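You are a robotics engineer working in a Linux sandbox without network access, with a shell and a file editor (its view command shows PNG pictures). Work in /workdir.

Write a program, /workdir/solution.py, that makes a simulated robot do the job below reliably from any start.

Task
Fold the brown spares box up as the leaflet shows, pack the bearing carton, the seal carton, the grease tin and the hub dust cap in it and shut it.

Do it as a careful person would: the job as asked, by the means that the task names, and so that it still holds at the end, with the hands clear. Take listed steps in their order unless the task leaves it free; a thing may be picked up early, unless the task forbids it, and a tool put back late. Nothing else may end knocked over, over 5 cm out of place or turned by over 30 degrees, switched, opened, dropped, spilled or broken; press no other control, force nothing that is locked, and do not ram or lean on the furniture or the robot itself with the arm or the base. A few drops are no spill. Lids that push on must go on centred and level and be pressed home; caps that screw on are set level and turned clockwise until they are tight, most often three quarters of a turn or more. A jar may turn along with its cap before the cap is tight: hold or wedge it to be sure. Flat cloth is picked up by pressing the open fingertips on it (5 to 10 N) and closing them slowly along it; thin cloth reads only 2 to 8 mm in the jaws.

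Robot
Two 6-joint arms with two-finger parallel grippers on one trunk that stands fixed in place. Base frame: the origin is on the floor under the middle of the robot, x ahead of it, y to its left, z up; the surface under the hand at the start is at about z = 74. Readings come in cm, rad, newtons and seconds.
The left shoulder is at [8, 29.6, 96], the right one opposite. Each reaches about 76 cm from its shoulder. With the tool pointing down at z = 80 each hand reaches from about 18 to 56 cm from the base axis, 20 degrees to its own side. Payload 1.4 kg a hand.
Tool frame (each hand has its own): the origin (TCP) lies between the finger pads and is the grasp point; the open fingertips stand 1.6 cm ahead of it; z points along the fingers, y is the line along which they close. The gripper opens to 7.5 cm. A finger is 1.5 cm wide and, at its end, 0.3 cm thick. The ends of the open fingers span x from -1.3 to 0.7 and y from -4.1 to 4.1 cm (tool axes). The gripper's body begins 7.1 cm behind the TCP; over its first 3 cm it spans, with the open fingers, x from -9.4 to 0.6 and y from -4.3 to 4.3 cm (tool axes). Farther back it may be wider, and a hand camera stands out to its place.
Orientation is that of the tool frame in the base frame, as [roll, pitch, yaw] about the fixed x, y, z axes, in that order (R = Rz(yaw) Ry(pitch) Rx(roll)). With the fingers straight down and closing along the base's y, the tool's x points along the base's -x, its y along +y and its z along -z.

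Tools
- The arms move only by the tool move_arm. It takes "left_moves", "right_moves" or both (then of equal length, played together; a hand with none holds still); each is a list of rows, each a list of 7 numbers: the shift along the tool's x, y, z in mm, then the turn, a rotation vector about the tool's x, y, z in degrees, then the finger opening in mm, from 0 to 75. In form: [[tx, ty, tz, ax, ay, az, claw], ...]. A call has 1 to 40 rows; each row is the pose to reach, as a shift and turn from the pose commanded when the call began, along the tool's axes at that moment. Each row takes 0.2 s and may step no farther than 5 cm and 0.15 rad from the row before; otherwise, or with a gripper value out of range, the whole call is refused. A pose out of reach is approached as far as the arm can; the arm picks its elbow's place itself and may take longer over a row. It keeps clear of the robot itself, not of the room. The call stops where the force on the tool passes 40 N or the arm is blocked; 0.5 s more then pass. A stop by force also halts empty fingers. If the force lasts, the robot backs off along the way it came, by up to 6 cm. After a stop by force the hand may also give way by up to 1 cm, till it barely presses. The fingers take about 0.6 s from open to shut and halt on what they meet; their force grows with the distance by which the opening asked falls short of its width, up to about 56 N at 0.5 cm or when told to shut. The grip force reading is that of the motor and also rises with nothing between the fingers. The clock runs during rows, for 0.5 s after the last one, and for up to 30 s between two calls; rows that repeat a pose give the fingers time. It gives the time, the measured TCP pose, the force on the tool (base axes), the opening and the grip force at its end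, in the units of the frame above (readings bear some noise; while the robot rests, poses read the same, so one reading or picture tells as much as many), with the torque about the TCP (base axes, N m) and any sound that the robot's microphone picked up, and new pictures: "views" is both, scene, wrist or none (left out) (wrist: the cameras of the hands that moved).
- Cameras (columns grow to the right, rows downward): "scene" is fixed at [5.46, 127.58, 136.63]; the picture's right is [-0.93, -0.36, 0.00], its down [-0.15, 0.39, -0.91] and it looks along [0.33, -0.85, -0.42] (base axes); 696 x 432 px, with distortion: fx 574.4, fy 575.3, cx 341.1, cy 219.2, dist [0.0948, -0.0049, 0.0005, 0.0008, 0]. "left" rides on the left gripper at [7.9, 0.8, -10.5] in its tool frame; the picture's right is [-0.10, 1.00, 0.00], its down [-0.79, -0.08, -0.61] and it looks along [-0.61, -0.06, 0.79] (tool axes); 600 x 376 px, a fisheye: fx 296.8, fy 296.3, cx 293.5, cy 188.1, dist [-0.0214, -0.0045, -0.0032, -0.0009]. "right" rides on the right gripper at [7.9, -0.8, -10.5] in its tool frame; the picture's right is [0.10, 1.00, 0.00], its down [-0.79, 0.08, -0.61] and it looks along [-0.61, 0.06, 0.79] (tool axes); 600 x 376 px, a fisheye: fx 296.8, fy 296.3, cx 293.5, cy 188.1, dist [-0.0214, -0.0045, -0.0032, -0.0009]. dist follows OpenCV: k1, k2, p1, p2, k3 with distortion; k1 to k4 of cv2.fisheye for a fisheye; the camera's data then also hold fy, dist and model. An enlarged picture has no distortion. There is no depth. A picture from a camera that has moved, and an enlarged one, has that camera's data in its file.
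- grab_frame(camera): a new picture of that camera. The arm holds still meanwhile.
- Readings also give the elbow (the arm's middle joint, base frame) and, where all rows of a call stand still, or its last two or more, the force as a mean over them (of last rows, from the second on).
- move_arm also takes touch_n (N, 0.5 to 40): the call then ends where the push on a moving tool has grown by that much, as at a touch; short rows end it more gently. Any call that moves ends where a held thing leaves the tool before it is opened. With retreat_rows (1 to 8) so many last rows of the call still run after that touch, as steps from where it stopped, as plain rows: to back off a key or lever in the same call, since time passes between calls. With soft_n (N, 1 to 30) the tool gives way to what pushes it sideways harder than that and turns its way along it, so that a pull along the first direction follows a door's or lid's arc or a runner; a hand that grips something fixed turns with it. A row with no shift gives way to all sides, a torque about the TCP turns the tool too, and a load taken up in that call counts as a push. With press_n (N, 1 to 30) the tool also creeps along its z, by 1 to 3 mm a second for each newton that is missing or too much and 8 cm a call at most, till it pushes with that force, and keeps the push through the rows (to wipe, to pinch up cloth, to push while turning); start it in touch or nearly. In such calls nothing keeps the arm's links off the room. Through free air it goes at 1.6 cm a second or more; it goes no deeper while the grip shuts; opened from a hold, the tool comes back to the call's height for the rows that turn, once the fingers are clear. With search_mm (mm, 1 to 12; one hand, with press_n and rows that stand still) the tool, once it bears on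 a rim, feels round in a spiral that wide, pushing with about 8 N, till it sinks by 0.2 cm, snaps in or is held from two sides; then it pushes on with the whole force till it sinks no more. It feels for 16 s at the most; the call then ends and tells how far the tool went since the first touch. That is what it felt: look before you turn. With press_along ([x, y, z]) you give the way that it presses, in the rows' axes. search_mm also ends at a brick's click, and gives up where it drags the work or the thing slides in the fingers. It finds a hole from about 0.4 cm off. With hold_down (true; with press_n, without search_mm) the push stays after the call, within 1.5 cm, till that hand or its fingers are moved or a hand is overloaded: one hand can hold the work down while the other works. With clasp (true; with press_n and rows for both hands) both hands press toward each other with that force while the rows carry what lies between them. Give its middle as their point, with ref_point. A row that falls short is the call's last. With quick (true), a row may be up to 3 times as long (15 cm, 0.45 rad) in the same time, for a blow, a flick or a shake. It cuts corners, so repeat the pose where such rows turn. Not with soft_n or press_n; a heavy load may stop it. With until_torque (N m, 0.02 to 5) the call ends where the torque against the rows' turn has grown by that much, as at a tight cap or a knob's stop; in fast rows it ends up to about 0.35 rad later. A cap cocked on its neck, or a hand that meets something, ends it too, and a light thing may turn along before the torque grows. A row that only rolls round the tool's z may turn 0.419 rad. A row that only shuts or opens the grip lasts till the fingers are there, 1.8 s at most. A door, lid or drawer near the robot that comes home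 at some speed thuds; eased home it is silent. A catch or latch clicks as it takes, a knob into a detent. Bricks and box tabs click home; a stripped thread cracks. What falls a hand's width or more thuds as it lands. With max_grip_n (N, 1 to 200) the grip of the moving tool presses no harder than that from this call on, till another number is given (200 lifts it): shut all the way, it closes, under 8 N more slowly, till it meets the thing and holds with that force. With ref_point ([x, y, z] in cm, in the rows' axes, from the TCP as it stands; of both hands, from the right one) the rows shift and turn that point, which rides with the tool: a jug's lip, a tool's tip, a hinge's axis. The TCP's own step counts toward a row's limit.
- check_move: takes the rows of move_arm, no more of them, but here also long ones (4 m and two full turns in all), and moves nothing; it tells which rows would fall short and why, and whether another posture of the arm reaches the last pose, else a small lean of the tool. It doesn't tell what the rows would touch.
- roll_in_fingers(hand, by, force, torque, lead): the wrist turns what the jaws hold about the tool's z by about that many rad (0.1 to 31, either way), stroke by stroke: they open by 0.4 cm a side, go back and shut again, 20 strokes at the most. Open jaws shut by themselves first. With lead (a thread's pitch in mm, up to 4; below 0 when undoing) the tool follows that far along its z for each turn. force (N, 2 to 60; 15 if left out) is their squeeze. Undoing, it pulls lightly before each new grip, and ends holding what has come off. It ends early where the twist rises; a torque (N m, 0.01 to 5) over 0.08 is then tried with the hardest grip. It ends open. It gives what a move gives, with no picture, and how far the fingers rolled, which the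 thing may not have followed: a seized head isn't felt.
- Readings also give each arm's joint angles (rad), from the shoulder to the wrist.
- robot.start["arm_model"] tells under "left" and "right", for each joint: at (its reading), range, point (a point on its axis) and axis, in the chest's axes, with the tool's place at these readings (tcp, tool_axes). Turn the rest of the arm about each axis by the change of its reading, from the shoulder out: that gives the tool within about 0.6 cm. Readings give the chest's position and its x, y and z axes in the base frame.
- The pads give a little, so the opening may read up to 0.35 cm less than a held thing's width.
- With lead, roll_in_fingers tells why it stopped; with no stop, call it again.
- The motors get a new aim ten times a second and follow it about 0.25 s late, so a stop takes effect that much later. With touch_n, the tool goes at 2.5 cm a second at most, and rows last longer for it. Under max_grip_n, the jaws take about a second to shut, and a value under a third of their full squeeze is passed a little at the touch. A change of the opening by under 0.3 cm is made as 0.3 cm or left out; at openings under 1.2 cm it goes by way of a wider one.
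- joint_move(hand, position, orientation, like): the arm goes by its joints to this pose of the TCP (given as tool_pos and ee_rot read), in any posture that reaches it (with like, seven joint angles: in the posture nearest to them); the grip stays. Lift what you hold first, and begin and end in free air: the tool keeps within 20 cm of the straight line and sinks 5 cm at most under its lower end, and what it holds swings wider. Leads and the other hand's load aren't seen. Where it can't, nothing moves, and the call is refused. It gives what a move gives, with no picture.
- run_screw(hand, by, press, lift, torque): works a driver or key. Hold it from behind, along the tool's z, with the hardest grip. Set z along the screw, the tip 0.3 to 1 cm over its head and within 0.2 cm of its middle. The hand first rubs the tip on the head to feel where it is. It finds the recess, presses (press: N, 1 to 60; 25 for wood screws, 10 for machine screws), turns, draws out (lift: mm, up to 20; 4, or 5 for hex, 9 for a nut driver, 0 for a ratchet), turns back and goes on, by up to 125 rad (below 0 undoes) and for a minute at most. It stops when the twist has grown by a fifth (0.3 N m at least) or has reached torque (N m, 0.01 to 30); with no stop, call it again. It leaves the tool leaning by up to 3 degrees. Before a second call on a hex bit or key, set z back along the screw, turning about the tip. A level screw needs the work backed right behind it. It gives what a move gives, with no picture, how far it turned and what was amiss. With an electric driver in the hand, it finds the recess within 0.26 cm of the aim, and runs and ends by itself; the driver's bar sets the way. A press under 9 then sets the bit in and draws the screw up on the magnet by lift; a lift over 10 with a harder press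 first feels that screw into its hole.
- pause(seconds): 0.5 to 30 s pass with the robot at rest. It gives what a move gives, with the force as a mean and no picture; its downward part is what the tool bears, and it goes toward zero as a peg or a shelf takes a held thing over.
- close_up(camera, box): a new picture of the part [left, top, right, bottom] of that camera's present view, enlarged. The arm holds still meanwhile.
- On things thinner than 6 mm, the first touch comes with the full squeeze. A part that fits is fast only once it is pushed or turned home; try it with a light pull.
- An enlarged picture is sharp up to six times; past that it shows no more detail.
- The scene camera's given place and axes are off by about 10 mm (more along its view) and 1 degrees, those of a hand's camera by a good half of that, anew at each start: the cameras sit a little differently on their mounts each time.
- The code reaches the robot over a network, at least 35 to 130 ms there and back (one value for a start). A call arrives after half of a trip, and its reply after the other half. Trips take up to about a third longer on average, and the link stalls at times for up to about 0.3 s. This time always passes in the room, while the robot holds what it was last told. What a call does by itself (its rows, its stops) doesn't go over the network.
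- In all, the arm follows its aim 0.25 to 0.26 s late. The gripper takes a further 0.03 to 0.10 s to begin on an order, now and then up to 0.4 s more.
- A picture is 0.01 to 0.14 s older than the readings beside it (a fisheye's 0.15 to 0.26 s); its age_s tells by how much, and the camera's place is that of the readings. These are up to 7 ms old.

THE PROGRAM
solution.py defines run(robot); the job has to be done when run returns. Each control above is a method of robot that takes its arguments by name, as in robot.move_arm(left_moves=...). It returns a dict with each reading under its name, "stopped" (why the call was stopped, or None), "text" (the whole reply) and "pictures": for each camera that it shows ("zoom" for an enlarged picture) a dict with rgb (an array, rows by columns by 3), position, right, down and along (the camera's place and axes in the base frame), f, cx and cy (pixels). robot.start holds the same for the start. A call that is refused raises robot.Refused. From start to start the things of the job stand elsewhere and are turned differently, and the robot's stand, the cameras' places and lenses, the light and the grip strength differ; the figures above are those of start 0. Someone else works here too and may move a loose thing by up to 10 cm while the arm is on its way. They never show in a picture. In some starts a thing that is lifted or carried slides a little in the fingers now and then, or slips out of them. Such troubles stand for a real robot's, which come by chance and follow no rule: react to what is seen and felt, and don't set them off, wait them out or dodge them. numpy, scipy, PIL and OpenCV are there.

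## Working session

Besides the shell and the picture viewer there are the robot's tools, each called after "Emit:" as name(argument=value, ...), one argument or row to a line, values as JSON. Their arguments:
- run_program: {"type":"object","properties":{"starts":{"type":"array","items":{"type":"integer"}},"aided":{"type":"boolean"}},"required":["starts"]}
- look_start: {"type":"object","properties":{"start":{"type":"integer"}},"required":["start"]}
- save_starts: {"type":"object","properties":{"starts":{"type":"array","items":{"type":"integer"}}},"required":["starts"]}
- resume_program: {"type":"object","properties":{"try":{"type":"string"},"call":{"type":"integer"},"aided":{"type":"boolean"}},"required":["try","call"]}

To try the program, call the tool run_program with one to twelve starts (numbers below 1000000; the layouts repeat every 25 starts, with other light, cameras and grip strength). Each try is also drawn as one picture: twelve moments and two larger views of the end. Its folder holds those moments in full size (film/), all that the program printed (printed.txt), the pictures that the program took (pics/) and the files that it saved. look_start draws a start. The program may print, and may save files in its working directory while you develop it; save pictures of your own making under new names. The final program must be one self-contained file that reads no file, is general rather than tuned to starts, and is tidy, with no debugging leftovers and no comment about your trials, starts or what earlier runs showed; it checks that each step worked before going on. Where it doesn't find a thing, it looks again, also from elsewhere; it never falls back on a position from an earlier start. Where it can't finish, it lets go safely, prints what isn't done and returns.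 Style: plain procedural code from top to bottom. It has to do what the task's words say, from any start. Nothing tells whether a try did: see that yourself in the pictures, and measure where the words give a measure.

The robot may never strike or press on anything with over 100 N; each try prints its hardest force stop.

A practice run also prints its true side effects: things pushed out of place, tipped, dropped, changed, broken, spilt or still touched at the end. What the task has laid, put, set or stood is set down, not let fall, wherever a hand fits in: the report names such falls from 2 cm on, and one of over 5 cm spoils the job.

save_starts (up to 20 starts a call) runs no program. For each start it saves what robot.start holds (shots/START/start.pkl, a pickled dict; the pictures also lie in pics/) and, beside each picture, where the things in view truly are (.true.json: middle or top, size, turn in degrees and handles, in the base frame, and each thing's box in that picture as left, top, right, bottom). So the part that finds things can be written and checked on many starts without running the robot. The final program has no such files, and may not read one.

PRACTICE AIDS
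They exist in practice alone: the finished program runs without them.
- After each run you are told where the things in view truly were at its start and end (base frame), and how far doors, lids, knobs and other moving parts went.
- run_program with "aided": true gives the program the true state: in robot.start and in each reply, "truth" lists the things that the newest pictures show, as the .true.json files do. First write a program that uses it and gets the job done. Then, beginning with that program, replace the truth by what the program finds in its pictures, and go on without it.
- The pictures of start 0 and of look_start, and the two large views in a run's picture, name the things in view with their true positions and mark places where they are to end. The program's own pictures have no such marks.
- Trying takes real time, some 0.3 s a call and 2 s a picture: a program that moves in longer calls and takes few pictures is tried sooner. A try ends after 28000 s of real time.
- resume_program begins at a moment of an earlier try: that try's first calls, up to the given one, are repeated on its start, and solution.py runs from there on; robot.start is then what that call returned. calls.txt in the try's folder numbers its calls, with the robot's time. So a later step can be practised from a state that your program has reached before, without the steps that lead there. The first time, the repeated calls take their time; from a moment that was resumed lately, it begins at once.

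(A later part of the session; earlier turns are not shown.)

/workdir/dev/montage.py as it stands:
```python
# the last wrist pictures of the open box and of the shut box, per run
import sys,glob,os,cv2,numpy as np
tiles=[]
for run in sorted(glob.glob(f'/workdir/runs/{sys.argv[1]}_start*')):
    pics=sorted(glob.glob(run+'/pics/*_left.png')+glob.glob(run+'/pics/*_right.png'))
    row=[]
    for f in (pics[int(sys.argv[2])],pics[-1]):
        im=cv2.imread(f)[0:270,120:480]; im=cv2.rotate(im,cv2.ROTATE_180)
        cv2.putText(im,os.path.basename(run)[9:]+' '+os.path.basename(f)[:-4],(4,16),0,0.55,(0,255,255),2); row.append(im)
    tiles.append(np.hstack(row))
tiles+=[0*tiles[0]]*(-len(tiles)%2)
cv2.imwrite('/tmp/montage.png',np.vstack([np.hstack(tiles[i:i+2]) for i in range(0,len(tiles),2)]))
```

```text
truly, parts that move: brown spares box right front ear turns from 90 (shut) to 0 (open) degrees: -0 at the start, -26.9 to 152.1 on the way, 89.6 at the end; brown spares box right back ear turns from 90 (shut) to 0 (open) degrees: 0 at the start, -27.3 to 161.4 on the way, 89.5 at the end; brown spares box right side turns from 90 (shut) to 0 (open) degrees: 0 at the start, 0 to 147.5 on the way, 89.3 at the end; brown spares box inner wall turns from 90 (shut) to 0 (open) degrees: -0 at the start, -0 to 129.1 on the way, 91.8 at the end; brown spares box wall top turns from 90 (shut) to 0 (open) degrees: -0 at the start, -2.1 to 89.3 on the way, 87.5 at the end; brown spares box front wall turns from 90 (shut) to 0 (open) degrees: -0 at the start, -0.4 to 90.6 on the way, 89.5 at the end; brown spares box right lid wing turns from 90 (shut) to 0 (open) degrees: 0 at the start, 0 to 154.7 on the way, 90.8 at the end; brown spares box back wall turns from 90 (shut) to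 0 (open) degrees: -0 at the start, -1.5 to 90.5 on the way, 87.6 at the end
The box is folded, packed and shut.

start 8019: the program ran to its end; ended at 1391 s after 552 calls; force stops 0; side effects: none; picture: runs/081_start8019/film.png
truly, at the start (base frame, cm): brown spares box middle [51.1, 7.1, 74.1], turned 153.0 degrees; bearing carton middle [72.3, 32.5, 75.0], turned -43.0 degrees; brown spares box inside top [51.0, 7.0, 74.3], turned 153.0 degrees; seal carton middle [30.5, 18.0, 74.9], turned -176.0 degrees; grease tin middle [49.1, -37.8, 75.1], turned -155.0 degrees; hub dust cap middle [55.9, -28.4, 75.1], turned 94.0 degrees; brown spares box right lid wing middle [31.4, -9.3, 74.1], turned to 0.0 degrees (shut 90.0, open 0.0); brown spares box right side middle [41.0, 12.2, 74.1], turned to 0.0 degrees (shut 90.0, open 0.0); brown spares box lid middle [40.7, -13.6, 74.1], turned to 0.0 degrees (shut 90.0, open 0.0); brown spares box right front ear middle [46.3, 22.7, 74.1], turned to -0.0 degrees (shut 90.0, open 0.0); brown spares box right back ear middle [35.7, 1.7, 74.1], turned to 0.0 degrees (shut 90.0, open 0.0); brown spares box lid flap middle [35.9, -23.2, 74.1], turned to 0.0 degrees (shut 90.0, open 0.0); brown spares box back wall middle [45.8, -3.5, 74.1], turned to -0.0 degrees (shut 90.0, open 0.0); brown spares box left lid wing middle [49.8, -18.5, 74.1], turned to 0.0 degrees (shut 90.0, open 0.0); brown spares box front wall middle [56.4, 17.7, 74.1], turned to -0.0 degrees (shut 90.0, open 0.0); brown spares box wall top middle [57.8, 20.4, 74.1], turned to -0.0 degrees (shut 90.0, open 0.0)
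truly, at the end (base frame, cm): brown spares box middle [37.9, 2.7, 74.1], turned -155.0 degrees; bearing carton middle [38.8, 7.7, 75.3], turned -67.0 degrees; brown spares box inside top [38.0, 2.5, 74.3], turned -155.0 degrees; brown spares box wall top middle [34.3, 10.7, 79.5], turned to 88.4 degrees (shut 90.0, open 0.0); brown spares box left front ear middle [39.5, 13.1, 76.8], turned to 89.6 degrees (shut 90.0, open 0.0); brown spares box front wall middle [34.1, 11.0, 76.8], turned to 89.5 degrees (shut 90.0, open 0.0); brown spares box inner wall middle [34.4, 10.4, 76.9], turned to 91.1 degrees (shut 90.0, open 0.0); brown spares box lid flap middle [34.6, 10.0, 77.3], turned to 87.3 degrees (shut 90.0, open 0.0); brown spares box right front ear middle [29.0, 8.3, 76.8], turned to 89.6 degrees (shut 90.0, open 0.0); brown spares box right back ear middle [36.4, -7.7, 76.8], turned to 89.8 degrees (shut 90.0, open 0.0); brown spares box back wall middle [41.8, -5.8, 76.8], turned to 87.6 degrees (shut 90.0, open 0.0); brown spares box lid middle [38.2, 2.0, 79.5], turned to 92.2 degrees (shut 90.0, open 0.0); brown spares box right lid wing middle [30.7, -1.0, 77.4], turned to 93.6 degrees (shut 90.0, open 0.0); brown spares box left lid wing middle [45.5, 5.7, 77.4], turned to 91.9 degrees (shut 90.0, open 0.0); brown spares box left side middle [45.8, 6.3, 76.8], turned to 90.1 degrees (shut 90.0, open 0.0); brown spares box right side middle [30.0, -0.9, 76.8], turned to 89.2 degrees (shut 90.0, open 0.0)
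truly, parts that move: brown spares box right lid wing turns from 90 (shut) to 0 (open) degrees: 0 at the start, 0 to 159.7 on the way, 93.6 at the end; brown spares box right side turns from 90 (shut) to 0 (open) degrees: 0 at the start, 0 to 148.4 on the way, 89.2 at the end; brown spares box lid turns from 90 (shut) to 0 (open) degrees: 0 at the start, -0.2 to 92.2 on the way, 92.2 at the end; brown spares box right front ear turns from 90 (shut) to 0 (open) degrees: -0 at the start, -28.1 to 152.4 on the way, 89.6 at the end; brown spares box right back ear turns from 90 (shut) to 0 (open) degrees: 0 at the start, -28.6 to 161.4 on the way, 89.8 at the end; brown spares box lid flap turns from 90 (shut) to 0 (open) degrees: 0 at the start, -15.4 to 111 on the way, 87.3 at the end; brown spares box back wall turns from 90 (shut) to 0 (open) degrees: -0 at the start, -1.3 to 90.6 on the way, 87.6 at the end; brown spares box left lid wing turns from 90 (shut) to 0 (open) degrees: 0 at the start, 0 to 156.3 on the way, 91.9 at the end
The box is folded, packed and shut.

start 8024: the program ran to its end; ended at 1331 s after 547 calls; force stops 0; side effects: none; picture: runs/081_start8024/film.png
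truly, at the start (base frame, cm): brown spares box middle [42.3, -2.9, 74.1], turned 140.0 degrees; bearing carton middle [32.2, 25.6, 75.0], turned -59.0 degrees; brown spares box inside top [42.2, -3.1, 74.3], turned 140.0 degrees; seal carton middle [47.0, 29.2, 74.9], turned -172.0 degrees; grease tin middle [44.5, -30.8, 75.1], turned 79.0 degrees; hub dust cap middle [58.2, -23.3, 75.1], turned -41.0 degrees; brown spares box left back ear middle [43.4, -19.2, 74.1], turned to 0.0 degrees (shut 90.0, open 0.0); brown spares box right side middle [33.6, 4.3, 74.1], turned to 0.0 degrees (shut 90.0, open 0.0); brown spares box back wall middle [34.7, -12.0, 74.1], turned to -0.0 degrees (shut 90.0, open 0.0); brown spares box left lid wing middle [35.1, -27.6, 74.1], turned to 0.0 degrees (shut 90.0, open 0.0); brown spares box lid middle [27.5, -20.7, 74.1], turned to 0.0 degrees (shut 90.0, open 0.0); brown spares box right front ear middle [41.2, 13.3, 74.1], turned to -0.0 degrees (shut 90.0, open 0.0); brown spares box right back ear middle [26.1, -4.7, 74.1], turned to 0.0 degrees (shut 90.0, open 0.0); brown spares box left side middle [51.0, -10.2, 74.1], turned to 0.0 degrees (shut 90.0, open 0.0); brown spares box right lid wing middle [19.4, -14.4, 74.1], turned to 0.0 degrees (shut 90.0, open 0.0); brown spares box lid flap middle [20.5, -29.0, 74.1], turned to 0.0 degrees (shut 90.0, open 0.0)
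truly, at the end (base frame, cm): brown spares box middle [39.2, 1.7, 74.1], turned -158.0 degrees; brown spares box inside top [39.3, 1.5, 74.3], turned -158.0 degrees; brown spares box wall top middle [35.9, 9.9, 79.5], turned to 88.2 degrees (shut 90.0, open 0.0); brown spares box front wall middle [35.8, 10.2, 76.8], turned to 89.5 degrees (shut 90.0, open 0.0); brown spares box left front ear middle [41.3, 12.0, 76.8], turned to 89.6 degrees (shut 90.0, open 0.0); brown spares box inner wall middle [36.1, 9.6, 76.9], turned to 91.1 degrees (shut 90.0, open 0.0); brown spares box lid flap middle [36.2, 9.2, 77.3], turned to 87.3 degrees (shut 90.0, open 0.0); brown spares box right front ear middle [30.6, 7.8, 76.8], turned to 89.6 degrees (shut 90.0, open 0.0); brown spares box right back ear middle [37.1, -8.6, 76.8], turned to 89.5 degrees (shut 90.0, open 0.0); brown spares box back wall middle [42.6, -6.9, 76.8], turned to 87.6 degrees (shut 90.0, open 0.0); brown spares box right lid wing middle [31.7, -1.7, 77.4], turned to 89.9 degrees (shut 90.0, open 0.0); brown spares box lid middle [39.5, 1.0, 79.5], turned to 92.4 degrees (shut 90.0, open 0.0); brown spares box right side middle [31.1, -1.5, 76.8], turned to 89.3 degrees (shut 90.0, open 0.0); brown spares box left lid wing middle [46.9, 4.4, 77.4], turned to 91.8 degrees (shut 90.0, open 0.0); brown spares box left side middle [47.3, 4.9, 76.8], turned to 89.4 degrees (shut 90.0, open 0.0)
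truly, parts that move: brown spares box left back ear turns from 90 (shut) to 0 (open) degrees: 0 at the start, -32.1 to 159.9 on the way, 89.5 at the end; brown spares box right side turns from 90 (shut) to 0 (open) degrees: 0 at the start, 0 to 150.4 on the way, 89.3 at the end; brown spares box back wall turns from 90 (shut) to 0 (open) degrees: -0 at the start, -1.6 to 90.6 on the way, 87.6 at the end; brown spares box left lid wing turns from 90 (shut) to 0 (open) degrees: 0 at the start, 0 to 156.4 on the way, 91.8 at the end; brown spares box lid turns from 90 (shut) to 0 (open) degrees: 0 at the start, -0.8 to 92.4 on the way, 92.4 at the end; brown spares box right front ear turns from 90 (shut) to 0 (open) degrees: -0 at the start, -36.4 to 152.3 on the way, 89.6 at the end; brown spares box right back ear turns from 90 (shut) to 0 (open) degrees: 0 at the start, -36.9 to 161.5 on the way, 89.5 at the end; brown spares box left side turns from 90 (shut) to 0 (open) degrees: 0 at the start, 0 to 149.2 on the way, 89.4 at the end
The box is folded, packed and shut.

start 8005: the program ran to its end; ended at 1385 s after 562 calls; force stops 0; side effects: none; picture: runs/081_start8005/film.png
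truly, at the start (base frame, cm): brown spares box middle [47.7, -0.9, 74.1], turned -167.0 degrees; bearing carton middle [29.1, 4.2, 75.0], turned 89.0 degrees; brown spares box inside top [47.7, -1.0, 74.3], turned -167.0 degrees; seal carton middle [60.6, 22.5, 74.9], turned 152.0 degrees; grease tin middle [49.1, -44.3, 75.1], turned -166.0 degrees; hub dust cap middle [30.9, -34.9, 75.1], turned 75.0 degrees; brown spares box right front ear middle [34.1, 8.0, 74.1], turned to -0.0 degrees (shut 90.0, open 0.0); brown spares box right back ear middle [39.3, -14.9, 74.1], turned to 0.0 degrees (shut 90.0, open 0.0); brown spares box right lid wing middle [43.0, -26.1, 74.1], turned to 0.0 degrees (shut 90.0, open 0.0); brown spares box front wall middle [45.1, 10.6, 74.1], turned to -0.0 degrees (shut 90.0, open 0.0); brown spares box wall top middle [44.4, 13.6, 74.1], turned to -0.0 degrees (shut 90.0, open 0.0); brown spares box right side middle [36.7, -3.4, 74.1], turned to -0.0 degrees (shut 90.0, open 0.0); brown spares box inner wall middle [43.7, 16.4, 74.1], turned to -0.0 degrees (shut 90.0, open 0.0); brown spares box back wall middle [50.4, -12.4, 74.1], turned to -0.0 degrees (shut 90.0, open 0.0); brown spares box lid middle [52.9, -23.4, 74.1], turned to 0.0 degrees (shut 90.0, open 0.0); brown spares box left front ear middle [56.1, 13.1, 74.1], turned to -0.0 degrees (shut 90.0, open 0.0)
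truly, at the end (base frame, cm): brown spares box middle [39.8, 2.9, 74.1], turned -157.0 degrees; brown spares box inside top [39.8, 2.8, 74.3], turned -157.0 degrees; seal carton middle [34.4, 5.1, 75.2], turned 114.0 degrees; brown spares box wall top middle [36.2, 11.1, 79.5], turned to 87.8 degrees (shut 90.0, open 0.0); brown spares box front wall middle [36.1, 11.4, 76.8], turned to 89.5 degrees (shut 90.0, open 0.0); brown spares box left front ear middle [41.5, 13.3, 76.8], turned to 89.6 degrees (shut 90.0, open 0.0); brown spares box inner wall middle [36.4, 10.7, 76.9], turned to 91.5 degrees (shut 90.0, open 0.0); brown spares box lid flap middle [36.6, 10.3, 77.3], turned to 87.3 degrees (shut 90.0, open 0.0); brown spares box right back ear middle [38.0, -7.5, 76.8], turned to 89.5 degrees (shut 90.0, open 0.0); brown spares box back wall middle [43.4, -5.6, 76.8], turned to 87.6 degrees (shut 90.0, open 0.0); brown spares box lid middle [40.0, 2.3, 79.5], turned to 92.3 degrees (shut 90.0, open 0.0); brown spares box left lid wing middle [47.4, 5.8, 77.4], turned to 92.3 degrees (shut 90.0, open 0.0); brown spares box left side middle [47.7, 6.4, 76.8], turned to 89.7 degrees (shut 90.0, open 0.0); brown spares box right lid wing middle [32.4, -0.6, 77.4], turned to 90.8 degrees (shut 90.0, open 0.0); brown spares box right side middle [31.8, -0.5, 76.8], turned to 89.3 degrees (shut 90.0, open 0.0)
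truly, parts that move: brown spares box right front ear turns from 90 (shut) to 0 (open) degrees: -0 at the start, -30.3 to 152.6 on the way, 89.6 at the end; brown spares box right back ear turns from 90 (shut) to 0 (open) degrees: 0 at the start, -30.8 to 161.2 on the way, 89.5 at the end; brown spares box right lid wing turns from 90 (shut) to 0 (open) degrees: 0 at the start, 0 to 155.4 on the way, 90.8 at the end; brown spares box front wall turns from 90 (shut) to 0 (open) degrees: -0 at the start, -0.4 to 90.6 on the way, 89.5 at the end; brown spares box wall top turns from 90 (shut) to 0 (open) degrees: -0 at the start, -2.2 to 89.8 on the way, 87.8 at the end; brown spares box right side turns from 90 (shut) to 0 (open) degrees: -0 at the start, -0.1 to 148.9 on the way, 89.3 at the end; brown spares box inner wall turns from 90 (shut) to 0 (open) degrees: -0 at the start, -0 to 129.7 on the way, 91.5 at the end; brown spares box back wall turns from 90 (shut) to 0 (open) degrees: -0 at the start, -1.4 to 90.6 on the way, 87.6 at the end
The box is folded, packed and shut.

start 8007: the program ran to its end; ended at 1415 s after 566 calls; force stops 0; side effects: none; picture: runs/081_start8007/film.png
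truly, at the start (base frame, cm): brown spares box middle [51.9, 11.9, 74.1], turned 174.0 degrees; bearing carton middle [36.9, 47.5, 75.0], turned -178.0 degrees; brown spares box inside top [51.9, 11.8, 74.3], turned 174.0 degrees; seal carton middle [65.8, 36.4, 74.9], turned 129.0 degrees; grease tin middle [37.4, -26.6, 75.1], turned -14.0 degrees; hub dust cap middle [26.2, 1.2, 75.1], turned -16.0 degrees; brown spares box right lid wing middle [39.3, -10.4, 74.1], turned to 0.0 degrees (shut 90.0, open 0.0); brown spares box right back ear middle [39.5, 1.4, 74.1], turned to 0.0 degrees (shut 90.0, open 0.0); brown spares box right front ear middle [41.8, 24.7, 74.1], turned to -0.0 degrees (shut 90.0, open 0.0); brown spares box right side middle [40.7, 13.1, 74.1], turned to 0.0 degrees (shut 90.0, open 0.0); brown spares box lid middle [49.6, -11.1, 74.1], turned to 0.0 degrees (shut 90.0, open 0.0); brown spares box back wall middle [50.7, 0.2, 74.1], turned to -0.0 degrees (shut 90.0, open 0.0); brown spares box lid flap middle [48.5, -21.9, 74.1], turned to 0.0 degrees (shut 90.0, open 0.0); brown spares box wall top middle [53.4, 26.7, 74.1], turned to -0.0 degrees (shut 90.0, open 0.0); brown spares box front wall middle [53.1, 23.7, 74.1], turned to -0.0 degrees (shut 90.0, open 0.0); brown spares box inner wall middle [53.7, 29.6, 74.1], turned to -0.0 degrees (shut 90.0, open 0.0)
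truly, at the end (base frame, cm): brown spares box middle [40.3, 2.8, 74.1], turned -157.0 degrees; brown spares box inside top [40.3, 2.7, 74.3], turned -157.0 degrees; seal carton middle [35.1, 4.9, 75.2], turned 23.0 degrees; brown spares box wall top middle [36.8, 11.0, 79.5], turned to 88.5 degrees (shut 90.0, open 0.0); brown spares box front wall middle [36.6, 11.3, 76.8], turned to 89.5 degrees (shut 90.0, open 0.0); brown spares box left front ear middle [42.0, 13.2, 76.8], turned to 89.6 degrees (shut 90.0, open 0.0); brown spares box inner wall middle [36.9, 10.6, 76.9], turned to 91.0 degrees (shut 90.0, open 0.0); brown spares box lid flap middle [37.1, 10.2, 77.3], turned to 87.0 degrees (shut 90.0, open 0.0); brown spares box right back ear middle [38.5, -7.5, 76.8], turned to 89.5 degrees (shut 90.0, open 0.0); brown spares box back wall middle [43.9, -5.7, 76.8], turned to 87.6 degrees (shut 90.0, open 0.0); brown spares box lid middle [40.6, 2.2, 79.5], turned to 92.3 degrees (shut 90.0, open 0.0); brown spares box left lid wing middle [47.9, 5.7, 77.4], turned to 92.5 degrees (shut 90.0, open 0.0); brown spares box left side middle [48.2, 6.3, 76.8], turned to 89.8 degrees (shut 90.0, open 0.0); brown spares box right lid wing middle [32.9, -0.7, 77.4], turned to 91.0 degrees (shut 90.0, open 0.0); brown spares box right side middle [32.3, -0.6, 76.8], turned to 89.3 degrees (shut 90.0, open 0.0)
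truly, parts that move: brown spares box right lid wing turns from 90 (shut) to 0 (open) degrees: 0 at the start, 0 to 154.3 on the way, 91 at the end; brown spares box right back ear turns from 90 (shut) to 0 (open) degrees: 0 at the start, -32.6 to 161.3 on the way, 89.5 at the end; brown spares box right front ear turns from 90 (shut) to 0 (open) degrees: -0 at the start, -32.2 to 152.3 on the way, 89.6 at the end; brown spares box right side turns from 90 (shut) to 0 (open) degrees: 0 at the start, 0 to 149.3 on the way, 89.3 at the end; brown spares box lid turns from 90 (shut) to 0 (open) degrees: 0 at the start, -0.4 to 92.3 on the way, 92.3 at the end; brown spares box back wall turns from 90 (shut) to 0 (open) degrees: -0 at the start, -1.3 to 90.5 on the way, 87.6 at the end; brown spares box lid flap turns from 90 (shut) to 0 (open) degrees: 0 at the start, -15.9 to 108.2 on the way, 87 at the end; brown spares box wall top turns from 90 (shut) to 0 (open) degrees: -0 at the start, -2.1 to 89.9 on the way, 88.5 at the end
The box is folded, packed and shut.

start 8015: the program ran to its end; ended at 1358 s after 538 calls; force stops 0; side effects: none; picture: runs/081_start8015/film.png
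truly, at the start (base frame, cm): brown spares box middle [46.9, -5.4, 74.1], turned 152.0 degrees; bearing carton middle [28.8, 15.1, 75.0], turned -101.0 degrees; brown spares box inside top [46.8, -5.5, 74.3], turned 152.0 degrees; seal carton middle [65.2, 27.4, 74.9], turned 41.0 degrees; grease tin middle [56.9, -32.7, 75.1], turned -66.0 degrees; hub dust cap middle [56.3, -54.0, 75.1], turned 125.0 degrees; brown spares box right side middle [36.9, -0.1, 74.1], turned to 0.0 degrees (shut 90.0, open 0.0); brown spares box right back ear middle [31.4, -10.5, 74.1], turned to 0.0 degrees (shut 90.0, open 0.0); brown spares box lid flap middle [30.9, -35.4, 74.1], turned to 0.0 degrees (shut 90.0, open 0.0); brown spares box right front ear middle [42.4, 10.3, 74.1], turned to -0.0 degrees (shut 90.0, open 0.0); brown spares box back wall middle [41.3, -15.8, 74.1], turned to -0.0 degrees (shut 90.0, open 0.0); brown spares box front wall middle [52.4, 5.1, 74.1], turned to -0.0 degrees (shut 90.0, open 0.0); brown spares box right lid wing middle [26.8, -21.3, 74.1], turned to 0.0 degrees (shut 90.0, open 0.0); brown spares box wall top middle [53.8, 7.7, 74.1], turned to -0.0 degrees (shut 90.0, open 0.0); brown spares box lid middle [36.0, -25.8, 74.1], turned to 0.0 degrees (shut 90.0, open 0.0); brown spares box inner wall middle [55.2, 10.3, 74.1], turned to -0.0 degrees (shut 90.0, open 0.0)
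truly, at the end (base frame, cm): brown spares box middle [39.1, 1.1, 74.1], turned -157.0 degrees; brown spares box inside top [39.1, 0.9, 74.3], turned -157.0 degrees; brown spares box wall top middle [35.6, 9.2, 79.5], turned to 87.8 degrees (shut 90.0, open 0.0); brown spares box left front ear middle [40.9, 11.5, 76.8], turned to 89.6 degrees (shut 90.0, open 0.0); brown spares box front wall middle [35.5, 9.5, 76.8], turned to 89.5 degrees (shut 90.0, open 0.0); brown spares box inner wall middle [35.7, 8.9, 76.9], turned to 91.4 degrees (shut 90.0, open 0.0); brown spares box lid flap middle [35.9, 8.5, 77.2], turned to 87.4 degrees (shut 90.0, open 0.0); brown spares box right back ear middle [37.2, -9.3, 76.8], turned to 89.6 degrees (shut 90.0, open 0.0); brown spares box back wall middle [42.7, -7.4, 76.8], turned to 87.7 degrees (shut 90.0, open 0.0); brown spares box right lid wing middle [31.7, -2.5, 77.4], turned to 90.0 degrees (shut 90.0, open 0.0); brown spares box right side middle [31.1, -2.3, 76.8], turned to 89.3 degrees (shut 90.0, open 0.0); brown spares box lid middle [39.3, 0.4, 79.4], turned to 92.4 degrees (shut 90.0, open 0.0); brown spares box left lid wing middle [46.7, 3.9, 77.4], turned to 92.3 degrees (shut 90.0, open 0.0); brown spares box left side middle [47.0, 4.5, 76.8], turned to 89.5 degrees (shut 90.0, open 0.0)
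truly, parts that move: brown spares box right side turns from 90 (shut) to 0 (open) degrees: 0 at the start, 0 to 151.4 on the way, 89.3 at the end; brown spares box right back ear turns from 90 (shut) to 0 (open) degrees: 0 at the start, -40.3 to 161.9 on the way, 89.6 at the end; brown spares box lid flap turns from 90 (shut) to 0 (open) degrees: 0 at the start, -15.9 to 109.9 on the way, 87.4 at the end; brown spares box right front ear turns from 90 (shut) to 0 (open) degrees: -0 at the start, -39.9 to 152.1 on the way, 89.6 at the end; brown spares box back wall turns from 90 (shut) to 0 (open) degrees: -0 at the start, -1.9 to 90.6 on the way, 87.7 at the end; brown spares box front wall turns from 90 (shut) to 0 (open) degrees: -0 at the start, -0.3 to 90.6 on the way, 89.5 at the end; brown spares box right lid wing turns from 90 (shut) to 0 (open) degrees: 0 at the start, 0 to 152.6 on the way, 90 at the end; brown spares box wall top turns from 90 (shut) to 0 (open) degrees: -0 at the start, -1.9 to 90.4 on the way, 87.8 at the end
The box is folded, packed and shut.

start 8023: the program ran to its end; ended at 1346 s after 540 calls; force stops 0; side effects: none; picture: runs/081_start8023/film.png
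truly, at the start (base frame, cm): brown spares box middle [50.1, 9.3, 74.1], turned -177.0 degrees; bearing carton middle [28.0, 41.0, 75.0], turned 28.0 degrees; brown spares box inside top [50.1, 9.2, 74.3], turned -177.0 degrees; seal carton middle [41.9, 36.5, 74.9], turned 35.0 degrees; grease tin middle [34.8, -26.1, 75.1], turned 42.0 degrees; hub dust cap middle [27.2, -9.1, 75.1], turned -24.0 degrees; brown spares box right back ear middle [39.4, -3.0, 74.1], turned to 0.0 degrees (shut 90.0, open 0.0); brown spares box right side middle [38.8, 8.8, 74.1], turned to 0.0 degrees (shut 90.0, open 0.0); brown spares box right lid wing middle [40.9, -14.6, 74.1], turned to 0.0 degrees (shut 90.0, open 0.0); brown spares box right front ear middle [38.2, 20.5, 74.1], turned to -0.0 degrees (shut 90.0, open 0.0); brown spares box back wall middle [50.6, -2.5, 74.1], turned to -0.0 degrees (shut 90.0, open 0.0); brown spares box lid middle [51.2, -13.8, 74.1], turned to 0.0 degrees (shut 90.0, open 0.0); brown spares box inner wall middle [49.2, 27.1, 74.1], turned to -0.0 degrees (shut 90.0, open 0.0); brown spares box wall top middle [49.4, 24.1, 74.1], turned to -0.0 degrees (shut 90.0, open 0.0); brown spares box front wall middle [49.5, 21.1, 74.1], turned to -0.0 degrees (shut 90.0, open 0.0); brown spares box lid flap middle [51.7, -24.6, 74.1], turned to 0.0 degrees (shut 90.0, open 0.0)
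truly, at the end (base frame, cm): brown spares box middle [38.9, 2.3, 74.1], turned -157.0 degrees; brown spares box inside top [39.0, 2.1, 74.3], turned -157.0 degrees; brown spares box wall top middle [35.5, 10.5, 79.5], turned to 88.3 degrees (shut 90.0, open 0.0); brown spares box front wall middle [35.4, 10.8, 76.8], turned to 89.5 degrees (shut 90.0, open 0.0); brown spares box left front ear middle [40.8, 12.7, 76.8], turned to 89.6 degrees (shut 90.0, open 0.0); brown spares box inner wall middle [35.6, 10.1, 76.9], turned to 91.3 degrees (shut 90.0, open 0.0); brown spares box lid flap middle [35.8, 9.7, 77.3], turned to 87.1 degrees (shut 90.0, open 0.0); brown spares box right back ear middle [37.0, -8.1, 76.8], turned to 89.5 degrees (shut 90.0, open 0.0); brown spares box back wall middle [42.5, -6.3, 76.8], turned to 87.6 degrees (shut 90.0, open 0.0); brown spares box lid middle [39.2, 1.6, 79.5], turned to 92.3 degrees (shut 90.0, open 0.0); brown spares box left lid wing middle [46.5, 5.1, 77.4], turned to 91.8 degrees (shut 90.0, open 0.0); brown spares box left side middle [46.9, 5.6, 76.8], turned to 89.5 degrees (shut 90.0, open 0.0); brown spares box right lid wing middle [31.5, -1.2, 77.4], turned to 90.3 degrees (shut 90.0, open 0.0); brown spares box right side middle [30.9, -1.0, 76.8], turned to 89.3 degrees (shut 90.0, open 0.0)
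truly, parts that move: brown spares box right back ear turns from 90 (shut) to 0 (open) degrees: 0 at the start, -37 to 161.4 on the way, 89.5 at the end; brown spares box right side turns from 90 (shut) to 0 (open) degrees: 0 at the start, 0 to 150.3 on the way, 89.3 at the end; brown spares box right lid wing turns from 90 (shut) to 0 (open) degrees: 0 at the start, 0 to 153.4 on the way, 90.3 at the end; brown spares box right front ear turns from 90 (shut) to 0 (open) degrees: -0 at the start, -36.6 to 152.3 on the way, 89.6 at the end; brown spares box back wall turns from 90 (shut) to 0 (open) degrees: -0 at the start, -1 to 90.6 on the way, 87.6 at the end; brown spares box lid turns from 90 (shut) to 0 (open) degrees: 0 at the start, -0.8 to 92.3 on the way, 92.3 at the end; brown spares box inner wall turns from 90 (shut) to 0 (open) degrees: -0 at the start, -0 to 131.8 on the way, 91.3 at the end; brown spares box wall top turns from 90 (shut) to 0 (open) degrees: -0 at the start, -1.8 to 90.1 on the way, 88.3 at the end
The box is folded, packed and shut.

start 8001: the program ran to its end; ended at 1357 s after 548 calls; force stops 1, the hardest at 40 N; side effects: none; picture: runs/081_start8001/film.png
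truly, at the start (base frame, cm): brown spares box middle [42.2, -10.9, 74.1], turned 27.0 degrees; bearing carton middle [32.6, 29.3, 75.0], turned 118.0 degrees; brown spares box inside top [42.1, -10.7, 74.3], turned 27.0 degrees; seal carton middle [55.0, 20.8, 74.9], turned -18.0 degrees; grease tin middle [31.3, -33.2, 75.1], turned 98.0 degrees; hub dust cap middle [66.8, -37.1, 75.1], turned -113.0 degrees; brown spares box left front ear middle [37.3, -26.4, 74.1], turned to -0.0 degrees (shut 90.0, open 0.0); brown spares box left side middle [32.1, -15.9, 74.1], turned to 0.0 degrees (shut 90.0, open 0.0); brown spares box left lid wing middle [22.5, 5.5, 74.1], turned to 0.0 degrees (shut 90.0, open 0.0); brown spares box lid middle [31.9, 9.8, 74.1], turned to 0.0 degrees (shut 90.0, open 0.0); brown spares box lid flap middle [27.0, 19.5, 74.1], turned to 0.0 degrees (shut 90.0, open 0.0); brown spares box left back ear middle [26.8, -5.4, 74.1], turned to 0.0 degrees (shut 90.0, open 0.0); brown spares box front wall middle [47.5, -21.5, 74.1], turned to -0.0 degrees (shut 90.0, open 0.0); brown spares box back wall middle [36.9, -0.3, 74.1], turned to -0.0 degrees (shut 90.0, open 0.0); brown spares box wall top middle [48.8, -24.1, 74.1], turned to -0.0 degrees (shut 90.0, open 0.0); brown spares box inner wall middle [50.1, -26.8, 74.1], turned to -0.0 degrees (shut 90.0, open 0.0)
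truly, at the end (base frame, cm): brown spares box middle [39.7, -2.0, 74.1], turned -21.0 degrees; brown spares box wall top middle [36.6, -10.3, 79.5], turned to 88.4 degrees (shut 90.0, open 0.0); brown spares box front wall middle [36.5, -10.6, 76.8], turned to 89.5 degrees (shut 90.0, open 0.0); brown spares box inner wall middle [36.7, -10.0, 76.9], turned to 91.1 degrees (shut 90.0, open 0.0); brown spares box lid flap middle [36.9, -9.5, 77.2], turned to 87.0 degrees (shut 90.0, open 0.0); brown spares box left back ear middle [37.4, 8.3, 76.8], turned to 89.6 degrees (shut 90.0, open 0.0); brown spares box back wall middle [42.9, 6.7, 76.8], turned to 87.6 degrees (shut 90.0, open 0.0); brown spares box lid middle [39.9, -1.4, 79.4], turned to 92.4 degrees (shut 90.0, open 0.0); brown spares box left lid wing middle [32.1, 1.2, 77.4], turned to 89.3 degrees (shut 90.0, open 0.0); brown spares box left side middle [31.6, 1.0, 76.8], turned to 89.3 degrees (shut 90.0, open 0.0); brown spares box right side middle [47.8, -5.1, 76.8], turned to 89.9 degrees (shut 90.0, open 0.0)
truly, parts that move: brown spares box left front ear turns from 90 (shut) to 0 (open) degrees: -0 at the start, -35.8 to 151.8 on the way, 89.6 at the end; brown spares box left side turns from 90 (shut) to 0 (open) degrees: 0 at the start, 0 to 150.3 on the way, 89.3 at the end; brown spares box left lid wing turns from 90 (shut) to 0 (open) degrees: 0 at the start, 0 to 151.5 on the way, 89.3 at the end; brown spares box lid turns from 90 (shut) to 0 (open) degrees: 0 at the start, -1.4 to 92.4 on the way, 92.4 at the end; brown spares box lid flap turns from 90 (shut) to 0 (open) degrees: 0 at the start, -13.9 to 108.7 on the way, 87 at the end; brown spares box left back ear turns from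 90 (shut) to 0 (open) degrees: 0 at the start, -36.2 to 161.6 on the way, 89.6 at the end; brown spares box front wall turns from 90 (shut) to 0 (open) degrees: -0 at the start, -0.4 to 90.6 on the way, 89.5 at the end; brown spares box back wall turns from 90 (shut) to 0 (open) degrees: -0 at the start, -1.6 to 90.6 on the way, 87.6 at the end
Trying again: a move was cut short: stopped in row 3 (right hand): the force on the tool passed its limit at 40 N (the readings are from after the stop); the commanded pose is now the measured one.
The box is folded, packed and shut.

start 8010: the program ran to its end; ended at 1319 s after 541 calls; force stops 0; side effects: none; picture: runs/081_start8010/film.png
truly, at the start (base frame, cm): brown spares box middle [42.0, 8.6, 74.1], turned 19.0 degrees; bearing carton middle [31.8, 48.5, 75.0], turned 52.0 degrees; brown spares box inside top [41.9, 8.7, 74.3], turned 19.0 degrees; seal carton middle [52.9, 36.5, 74.9], turned 179.0 degrees; grease tin middle [66.2, -22.8, 75.1], turned 162.0 degrees; hub dust cap middle [46.9, -35.6, 75.1], turned -52.0 degrees; brown spares box left back ear middle [27.5, 16.1, 74.1], turned to 0.0 degrees (shut 90.0, open 0.0); brown spares box back wall middle [38.2, 19.8, 74.1], turned to -0.0 degrees (shut 90.0, open 0.0); brown spares box left lid wing middle [24.7, 27.5, 74.1], turned to 0.0 degrees (shut 90.0, open 0.0); brown spares box left side middle [31.3, 4.9, 74.1], turned to 0.0 degrees (shut 90.0, open 0.0); brown spares box lid middle [34.6, 30.5, 74.1], turned to 0.0 degrees (shut 90.0, open 0.0); brown spares box right back ear middle [48.9, 23.3, 74.1], turned to 0.0 degrees (shut 90.0, open 0.0); brown spares box right lid wing middle [44.2, 34.1, 74.1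], turned to 0.0 degrees (shut 90.0, open 0.0); brown spares box lid flap middle [31.1, 40.7, 74.1], turned to 0.0 degrees (shut 90.0, open 0.0); brown spares box left front ear middle [35.1, -6.2, 74.1], turned to -0.0 degrees (shut 90.0, open 0.0); brown spares box right side middle [52.7, 12.2, 74.1], turned to 0.0 degrees (shut 90.0, open 0.0)
truly, at the end (base frame, cm): brown spares box middle [39.6, -2.2, 74.1], turned -22.0 degrees; seal carton middle [37.2, 2.6, 75.2], turned 158.0 degrees; brown spares box wall top middle [36.3, -10.4, 79.5], turned to 87.4 degrees (shut 90.0, open 0.0); brown spares box front wall middle [36.2, -10.7, 76.8], turned to 89.5 degrees (shut 90.0, open 0.0); brown spares box inner wall middle [36.4, -10.0, 76.9], turned to 92.1 degrees (shut 90.0, open 0.0); brown spares box lid flap middle [36.6, -9.6, 77.3], turned to 87.2 degrees (shut 90.0, open 0.0); brown spares box left back ear middle [37.7, 8.2, 76.8], turned to 89.8 degrees (shut 90.0, open 0.0); brown spares box back wall middle [43.2, 6.4, 76.8], turned to 87.6 degrees (shut 90.0, open 0.0); brown spares box lid middle [39.9, -1.5, 79.5], turned to 92.3 degrees (shut 90.0, open 0.0); brown spares box left lid wing middle [32.2, 1.3, 77.4], turned to 90.0 degrees (shut 90.0, open 0.0); brown spares box right lid wing middle [47.3, -4.9, 77.4], turned to 91.9 degrees (shut 90.0, open 0.0); brown spares box right side middle [47.7, -5.5, 76.8], turned to 89.7 degrees (shut 90.0, open 0.0); brown spares box left side middle [31.6, 1.1, 76.8], turned to 89.3 degrees (shut 90.0, open 0.0)
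truly, parts that move: brown spares box left back ear turns from 90 (shut) to 0 (open) degrees: 0 at the start, -36.8 to 160.9 on the way, 89.8 at the end; brown spares box back wall turns from 90 (shut) to 0 (open) degrees: -0 at the start, -1.3 to 90.6 on the way, 87.6 at the end; brown spares box left lid wing turns from 90 (shut) to 0 (open) degrees: 0 at the start, 0 to 152.7 on the way, 90 at the end; brown spares box left side turns from 90 (shut) to 0 (open) degrees: 0 at the start, 0 to 150.4 on the way, 89.3 at the end; brown spares box lid turns from 90 (shut) to 0 (open) degrees: 0 at the start, -1.5 to 92.3 on the way, 92.3 at the end; brown spares box right back ear turns from 90 (shut) to 0 (open) degrees: 0 at the start, -46.1 to 160.2 on the way, 89.7 at the end; brown spares box right lid wing turns from 90 (shut) to 0 (open) degrees: 0 at the start, 0 to 155.8 on the way, 91.9 at the end; brown spares box lid flap turns from 90 (shut) to 0 (open) degrees: 0 at the start, -14.7 to 109.4 on the way, 87.2 at the end
The box is folded, packed and shut.

start 8017: the program ran to its end; ended at 1348 s after 543 calls; force stops 0; side effects: none; picture: runs/081_start8017/film.png
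truly, at the start (base frame, cm): brown spares box middle [49.0, -5.7, 74.1], turned -155.0 degrees; bearing carton middle [62.9, 34.0, 75.0], turned -2.0 degrees; brown spares box inside top [49.0, -5.9, 74.3], turned -155.0 degrees; seal carton middle [39.3, 36.5, 74.9], turned 61.0 degrees; grease tin middle [44.5, -50.9, 75.1], turned 127.0 degrees; hub dust cap middle [37.9, -27.6, 75.1], turned 129.0 degrees; brown spares box right side middle [38.7, -10.4, 74.1], turned to 0.0 degrees (shut 90.0, open 0.0); brown spares box right front ear middle [33.8, 0.3, 74.1], turned to -0.0 degrees (shut 90.0, open 0.0); brown spares box right back ear middle [43.6, -21.1, 74.1], turned to 0.0 degrees (shut 90.0, open 0.0); brown spares box front wall middle [44.1, 5.1, 74.1], turned to -0.0 degrees (shut 90.0, open 0.0); brown spares box back wall middle [53.9, -16.5, 74.1], turned to -0.0 degrees (shut 90.0, open 0.0); brown spares box wall top middle [42.8, 7.8, 74.1], turned to -0.0 degrees (shut 90.0, open 0.0); brown spares box right lid wing middle [49.4, -31.3, 74.1], turned to 0.0 degrees (shut 90.0, open 0.0); brown spares box inner wall middle [41.6, 10.5, 74.1], turned to -0.0 degrees (shut 90.0, open 0.0); brown spares box lid middle [58.6, -26.7, 74.1], turned to 0.0 degrees (shut 90.0, open 0.0); brown spares box left side middle [59.3, -1.0, 74.1], turned to 0.0 degrees (shut 90.0, open 0.0)
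truly, at the end (base frame, cm): brown spares box middle [38.3, 1.1, 74.1], turned -157.0 degrees; brown spares box inside top [38.4, 1.0, 74.3], turned -157.0 degrees; brown spares box wall top middle [34.9, 9.3, 79.5], turned to 86.9 degrees (shut 90.0, open 0.0); brown spares box left front ear middle [40.2, 11.5, 76.8], turned to 89.6 degrees (shut 90.0, open 0.0); brown spares box front wall middle [34.8, 9.6, 76.8], turned to 89.5 degrees (shut 90.0, open 0.0); brown spares box inner wall middle [35.0, 9.0, 76.9], turned to 92.6 degrees (shut 90.0, open 0.0); brown spares box lid flap middle [35.2, 8.5, 77.2], turned to 87.1 degrees (shut 90.0, open 0.0); brown spares box right back ear middle [36.4, -9.2, 76.8], turned to 89.5 degrees (shut 90.0, open 0.0); brown spares box back wall middle [41.9, -7.4, 76.8], turned to 87.6 degrees (shut 90.0, open 0.0); brown spares box right lid wing middle [30.9, -2.4, 77.4], turned to 89.8 degrees (shut 90.0, open 0.0); brown spares box right side middle [30.3, -2.2, 76.8], turned to 89.3 degrees (shut 90.0, open 0.0); brown spares box lid middle [38.6, 0.5, 79.4], turned to 92.4 degrees (shut 90.0, open 0.0); brown spares box left side middle [46.3, 4.5, 76.8], turned to 89.4 degrees (shut 90.0, open 0.0)
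truly, parts that move: brown spares box right side turns from 90 (shut) to 0 (open) degrees: 0 at the start, 0 to 150.3 on the way, 89.3 at the end; brown spares box right front ear turns from 90 (shut) to 0 (open) degrees: -0 at the start, -36.2 to 152 on the way, 89.6 at the end; brown spares box right back ear turns from 90 (shut) to 0 (open) degrees: 0 at the start, -36.6 to 161.8 on the way, 89.5 at the end; brown spares box front wall turns from 90 (shut) to 0 (open) degrees: -0 at the start, -0.3 to 90.6 on the way, 89.5 at the end; brown spares box back wall turns from 90 (shut) to 0 (open) degrees: -0 at the start, -1.1 to 90.6 on the way, 87.6 at the end; brown spares box wall top turns from 90 (shut) to 0 (open) degrees: -0 at the start, -1.8 to 89.3 on the way, 86.9 at the end; brown spares box right lid wing turns from 90 (shut) to 0 (open) degrees: 0 at the start, 0 to 152.5 on the way, 89.8 at the end; brown spares box inner wall turns from 90 (shut) to 0 (open) degrees: -0 at the start, -0.1 to 130.6 on the way, 92.6 at the end
The box is folded, packed and shut.
```

```bash
cd /workdir && cp solution.py dev/good_final_081.py && cp -r src dev/src_081 && python3 dev/lint.py; wc solution.py; python3 dev/montage.py 081 -4; ls
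```

```text
unused top run
comment 99 # the arm counts as blocked when the tool trails its command by 15 cm
comment 100 # Expected size of each error of an arm: foot (6), joint zeros (6), hand on the wrist (6), play (6), sag (6).
comment 103 # Balls (x, y, z, radius) that hold the hand behind its fingers, in the tool frame.
comment 256 # a stop also ends the push of the hand that holds the work down
comment 893 # panels in a row are searched by their angles to the table
comment 982 # in warm light bright metal is brownish too, but paler
comment 985 # red, blue, green
comment 1073 # in the box, the walls may hide some of it
comment 1195 # Where the box lies (x, y, turn) for each step, for a lid that lies to the right.
comment 1292 # the fingertip has slid into the crease already
comment 1461 # strokes of the jaws that follow the clicks and work the tabs right down
comment 1545 # the arms keep clear of an open lid till it is seen to be shut
comment 1591 # the robot keeps open fingers off its body
comment 1716 # it has slipped into the box, and there it may stay
comment 1805 # the flap is in, but not yet home
comment 1807 # a wing may have caught on a side wall that leans in
{'clicks', 'lid tried', 'taking', 'views', 'places', 'robot', 'out of reach', 'reading', 'busy'}
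1873 lines
 1873 11708 90603 solution.py
__pycache__
dev
pics
runs
shots
solution.py
src
start0
```

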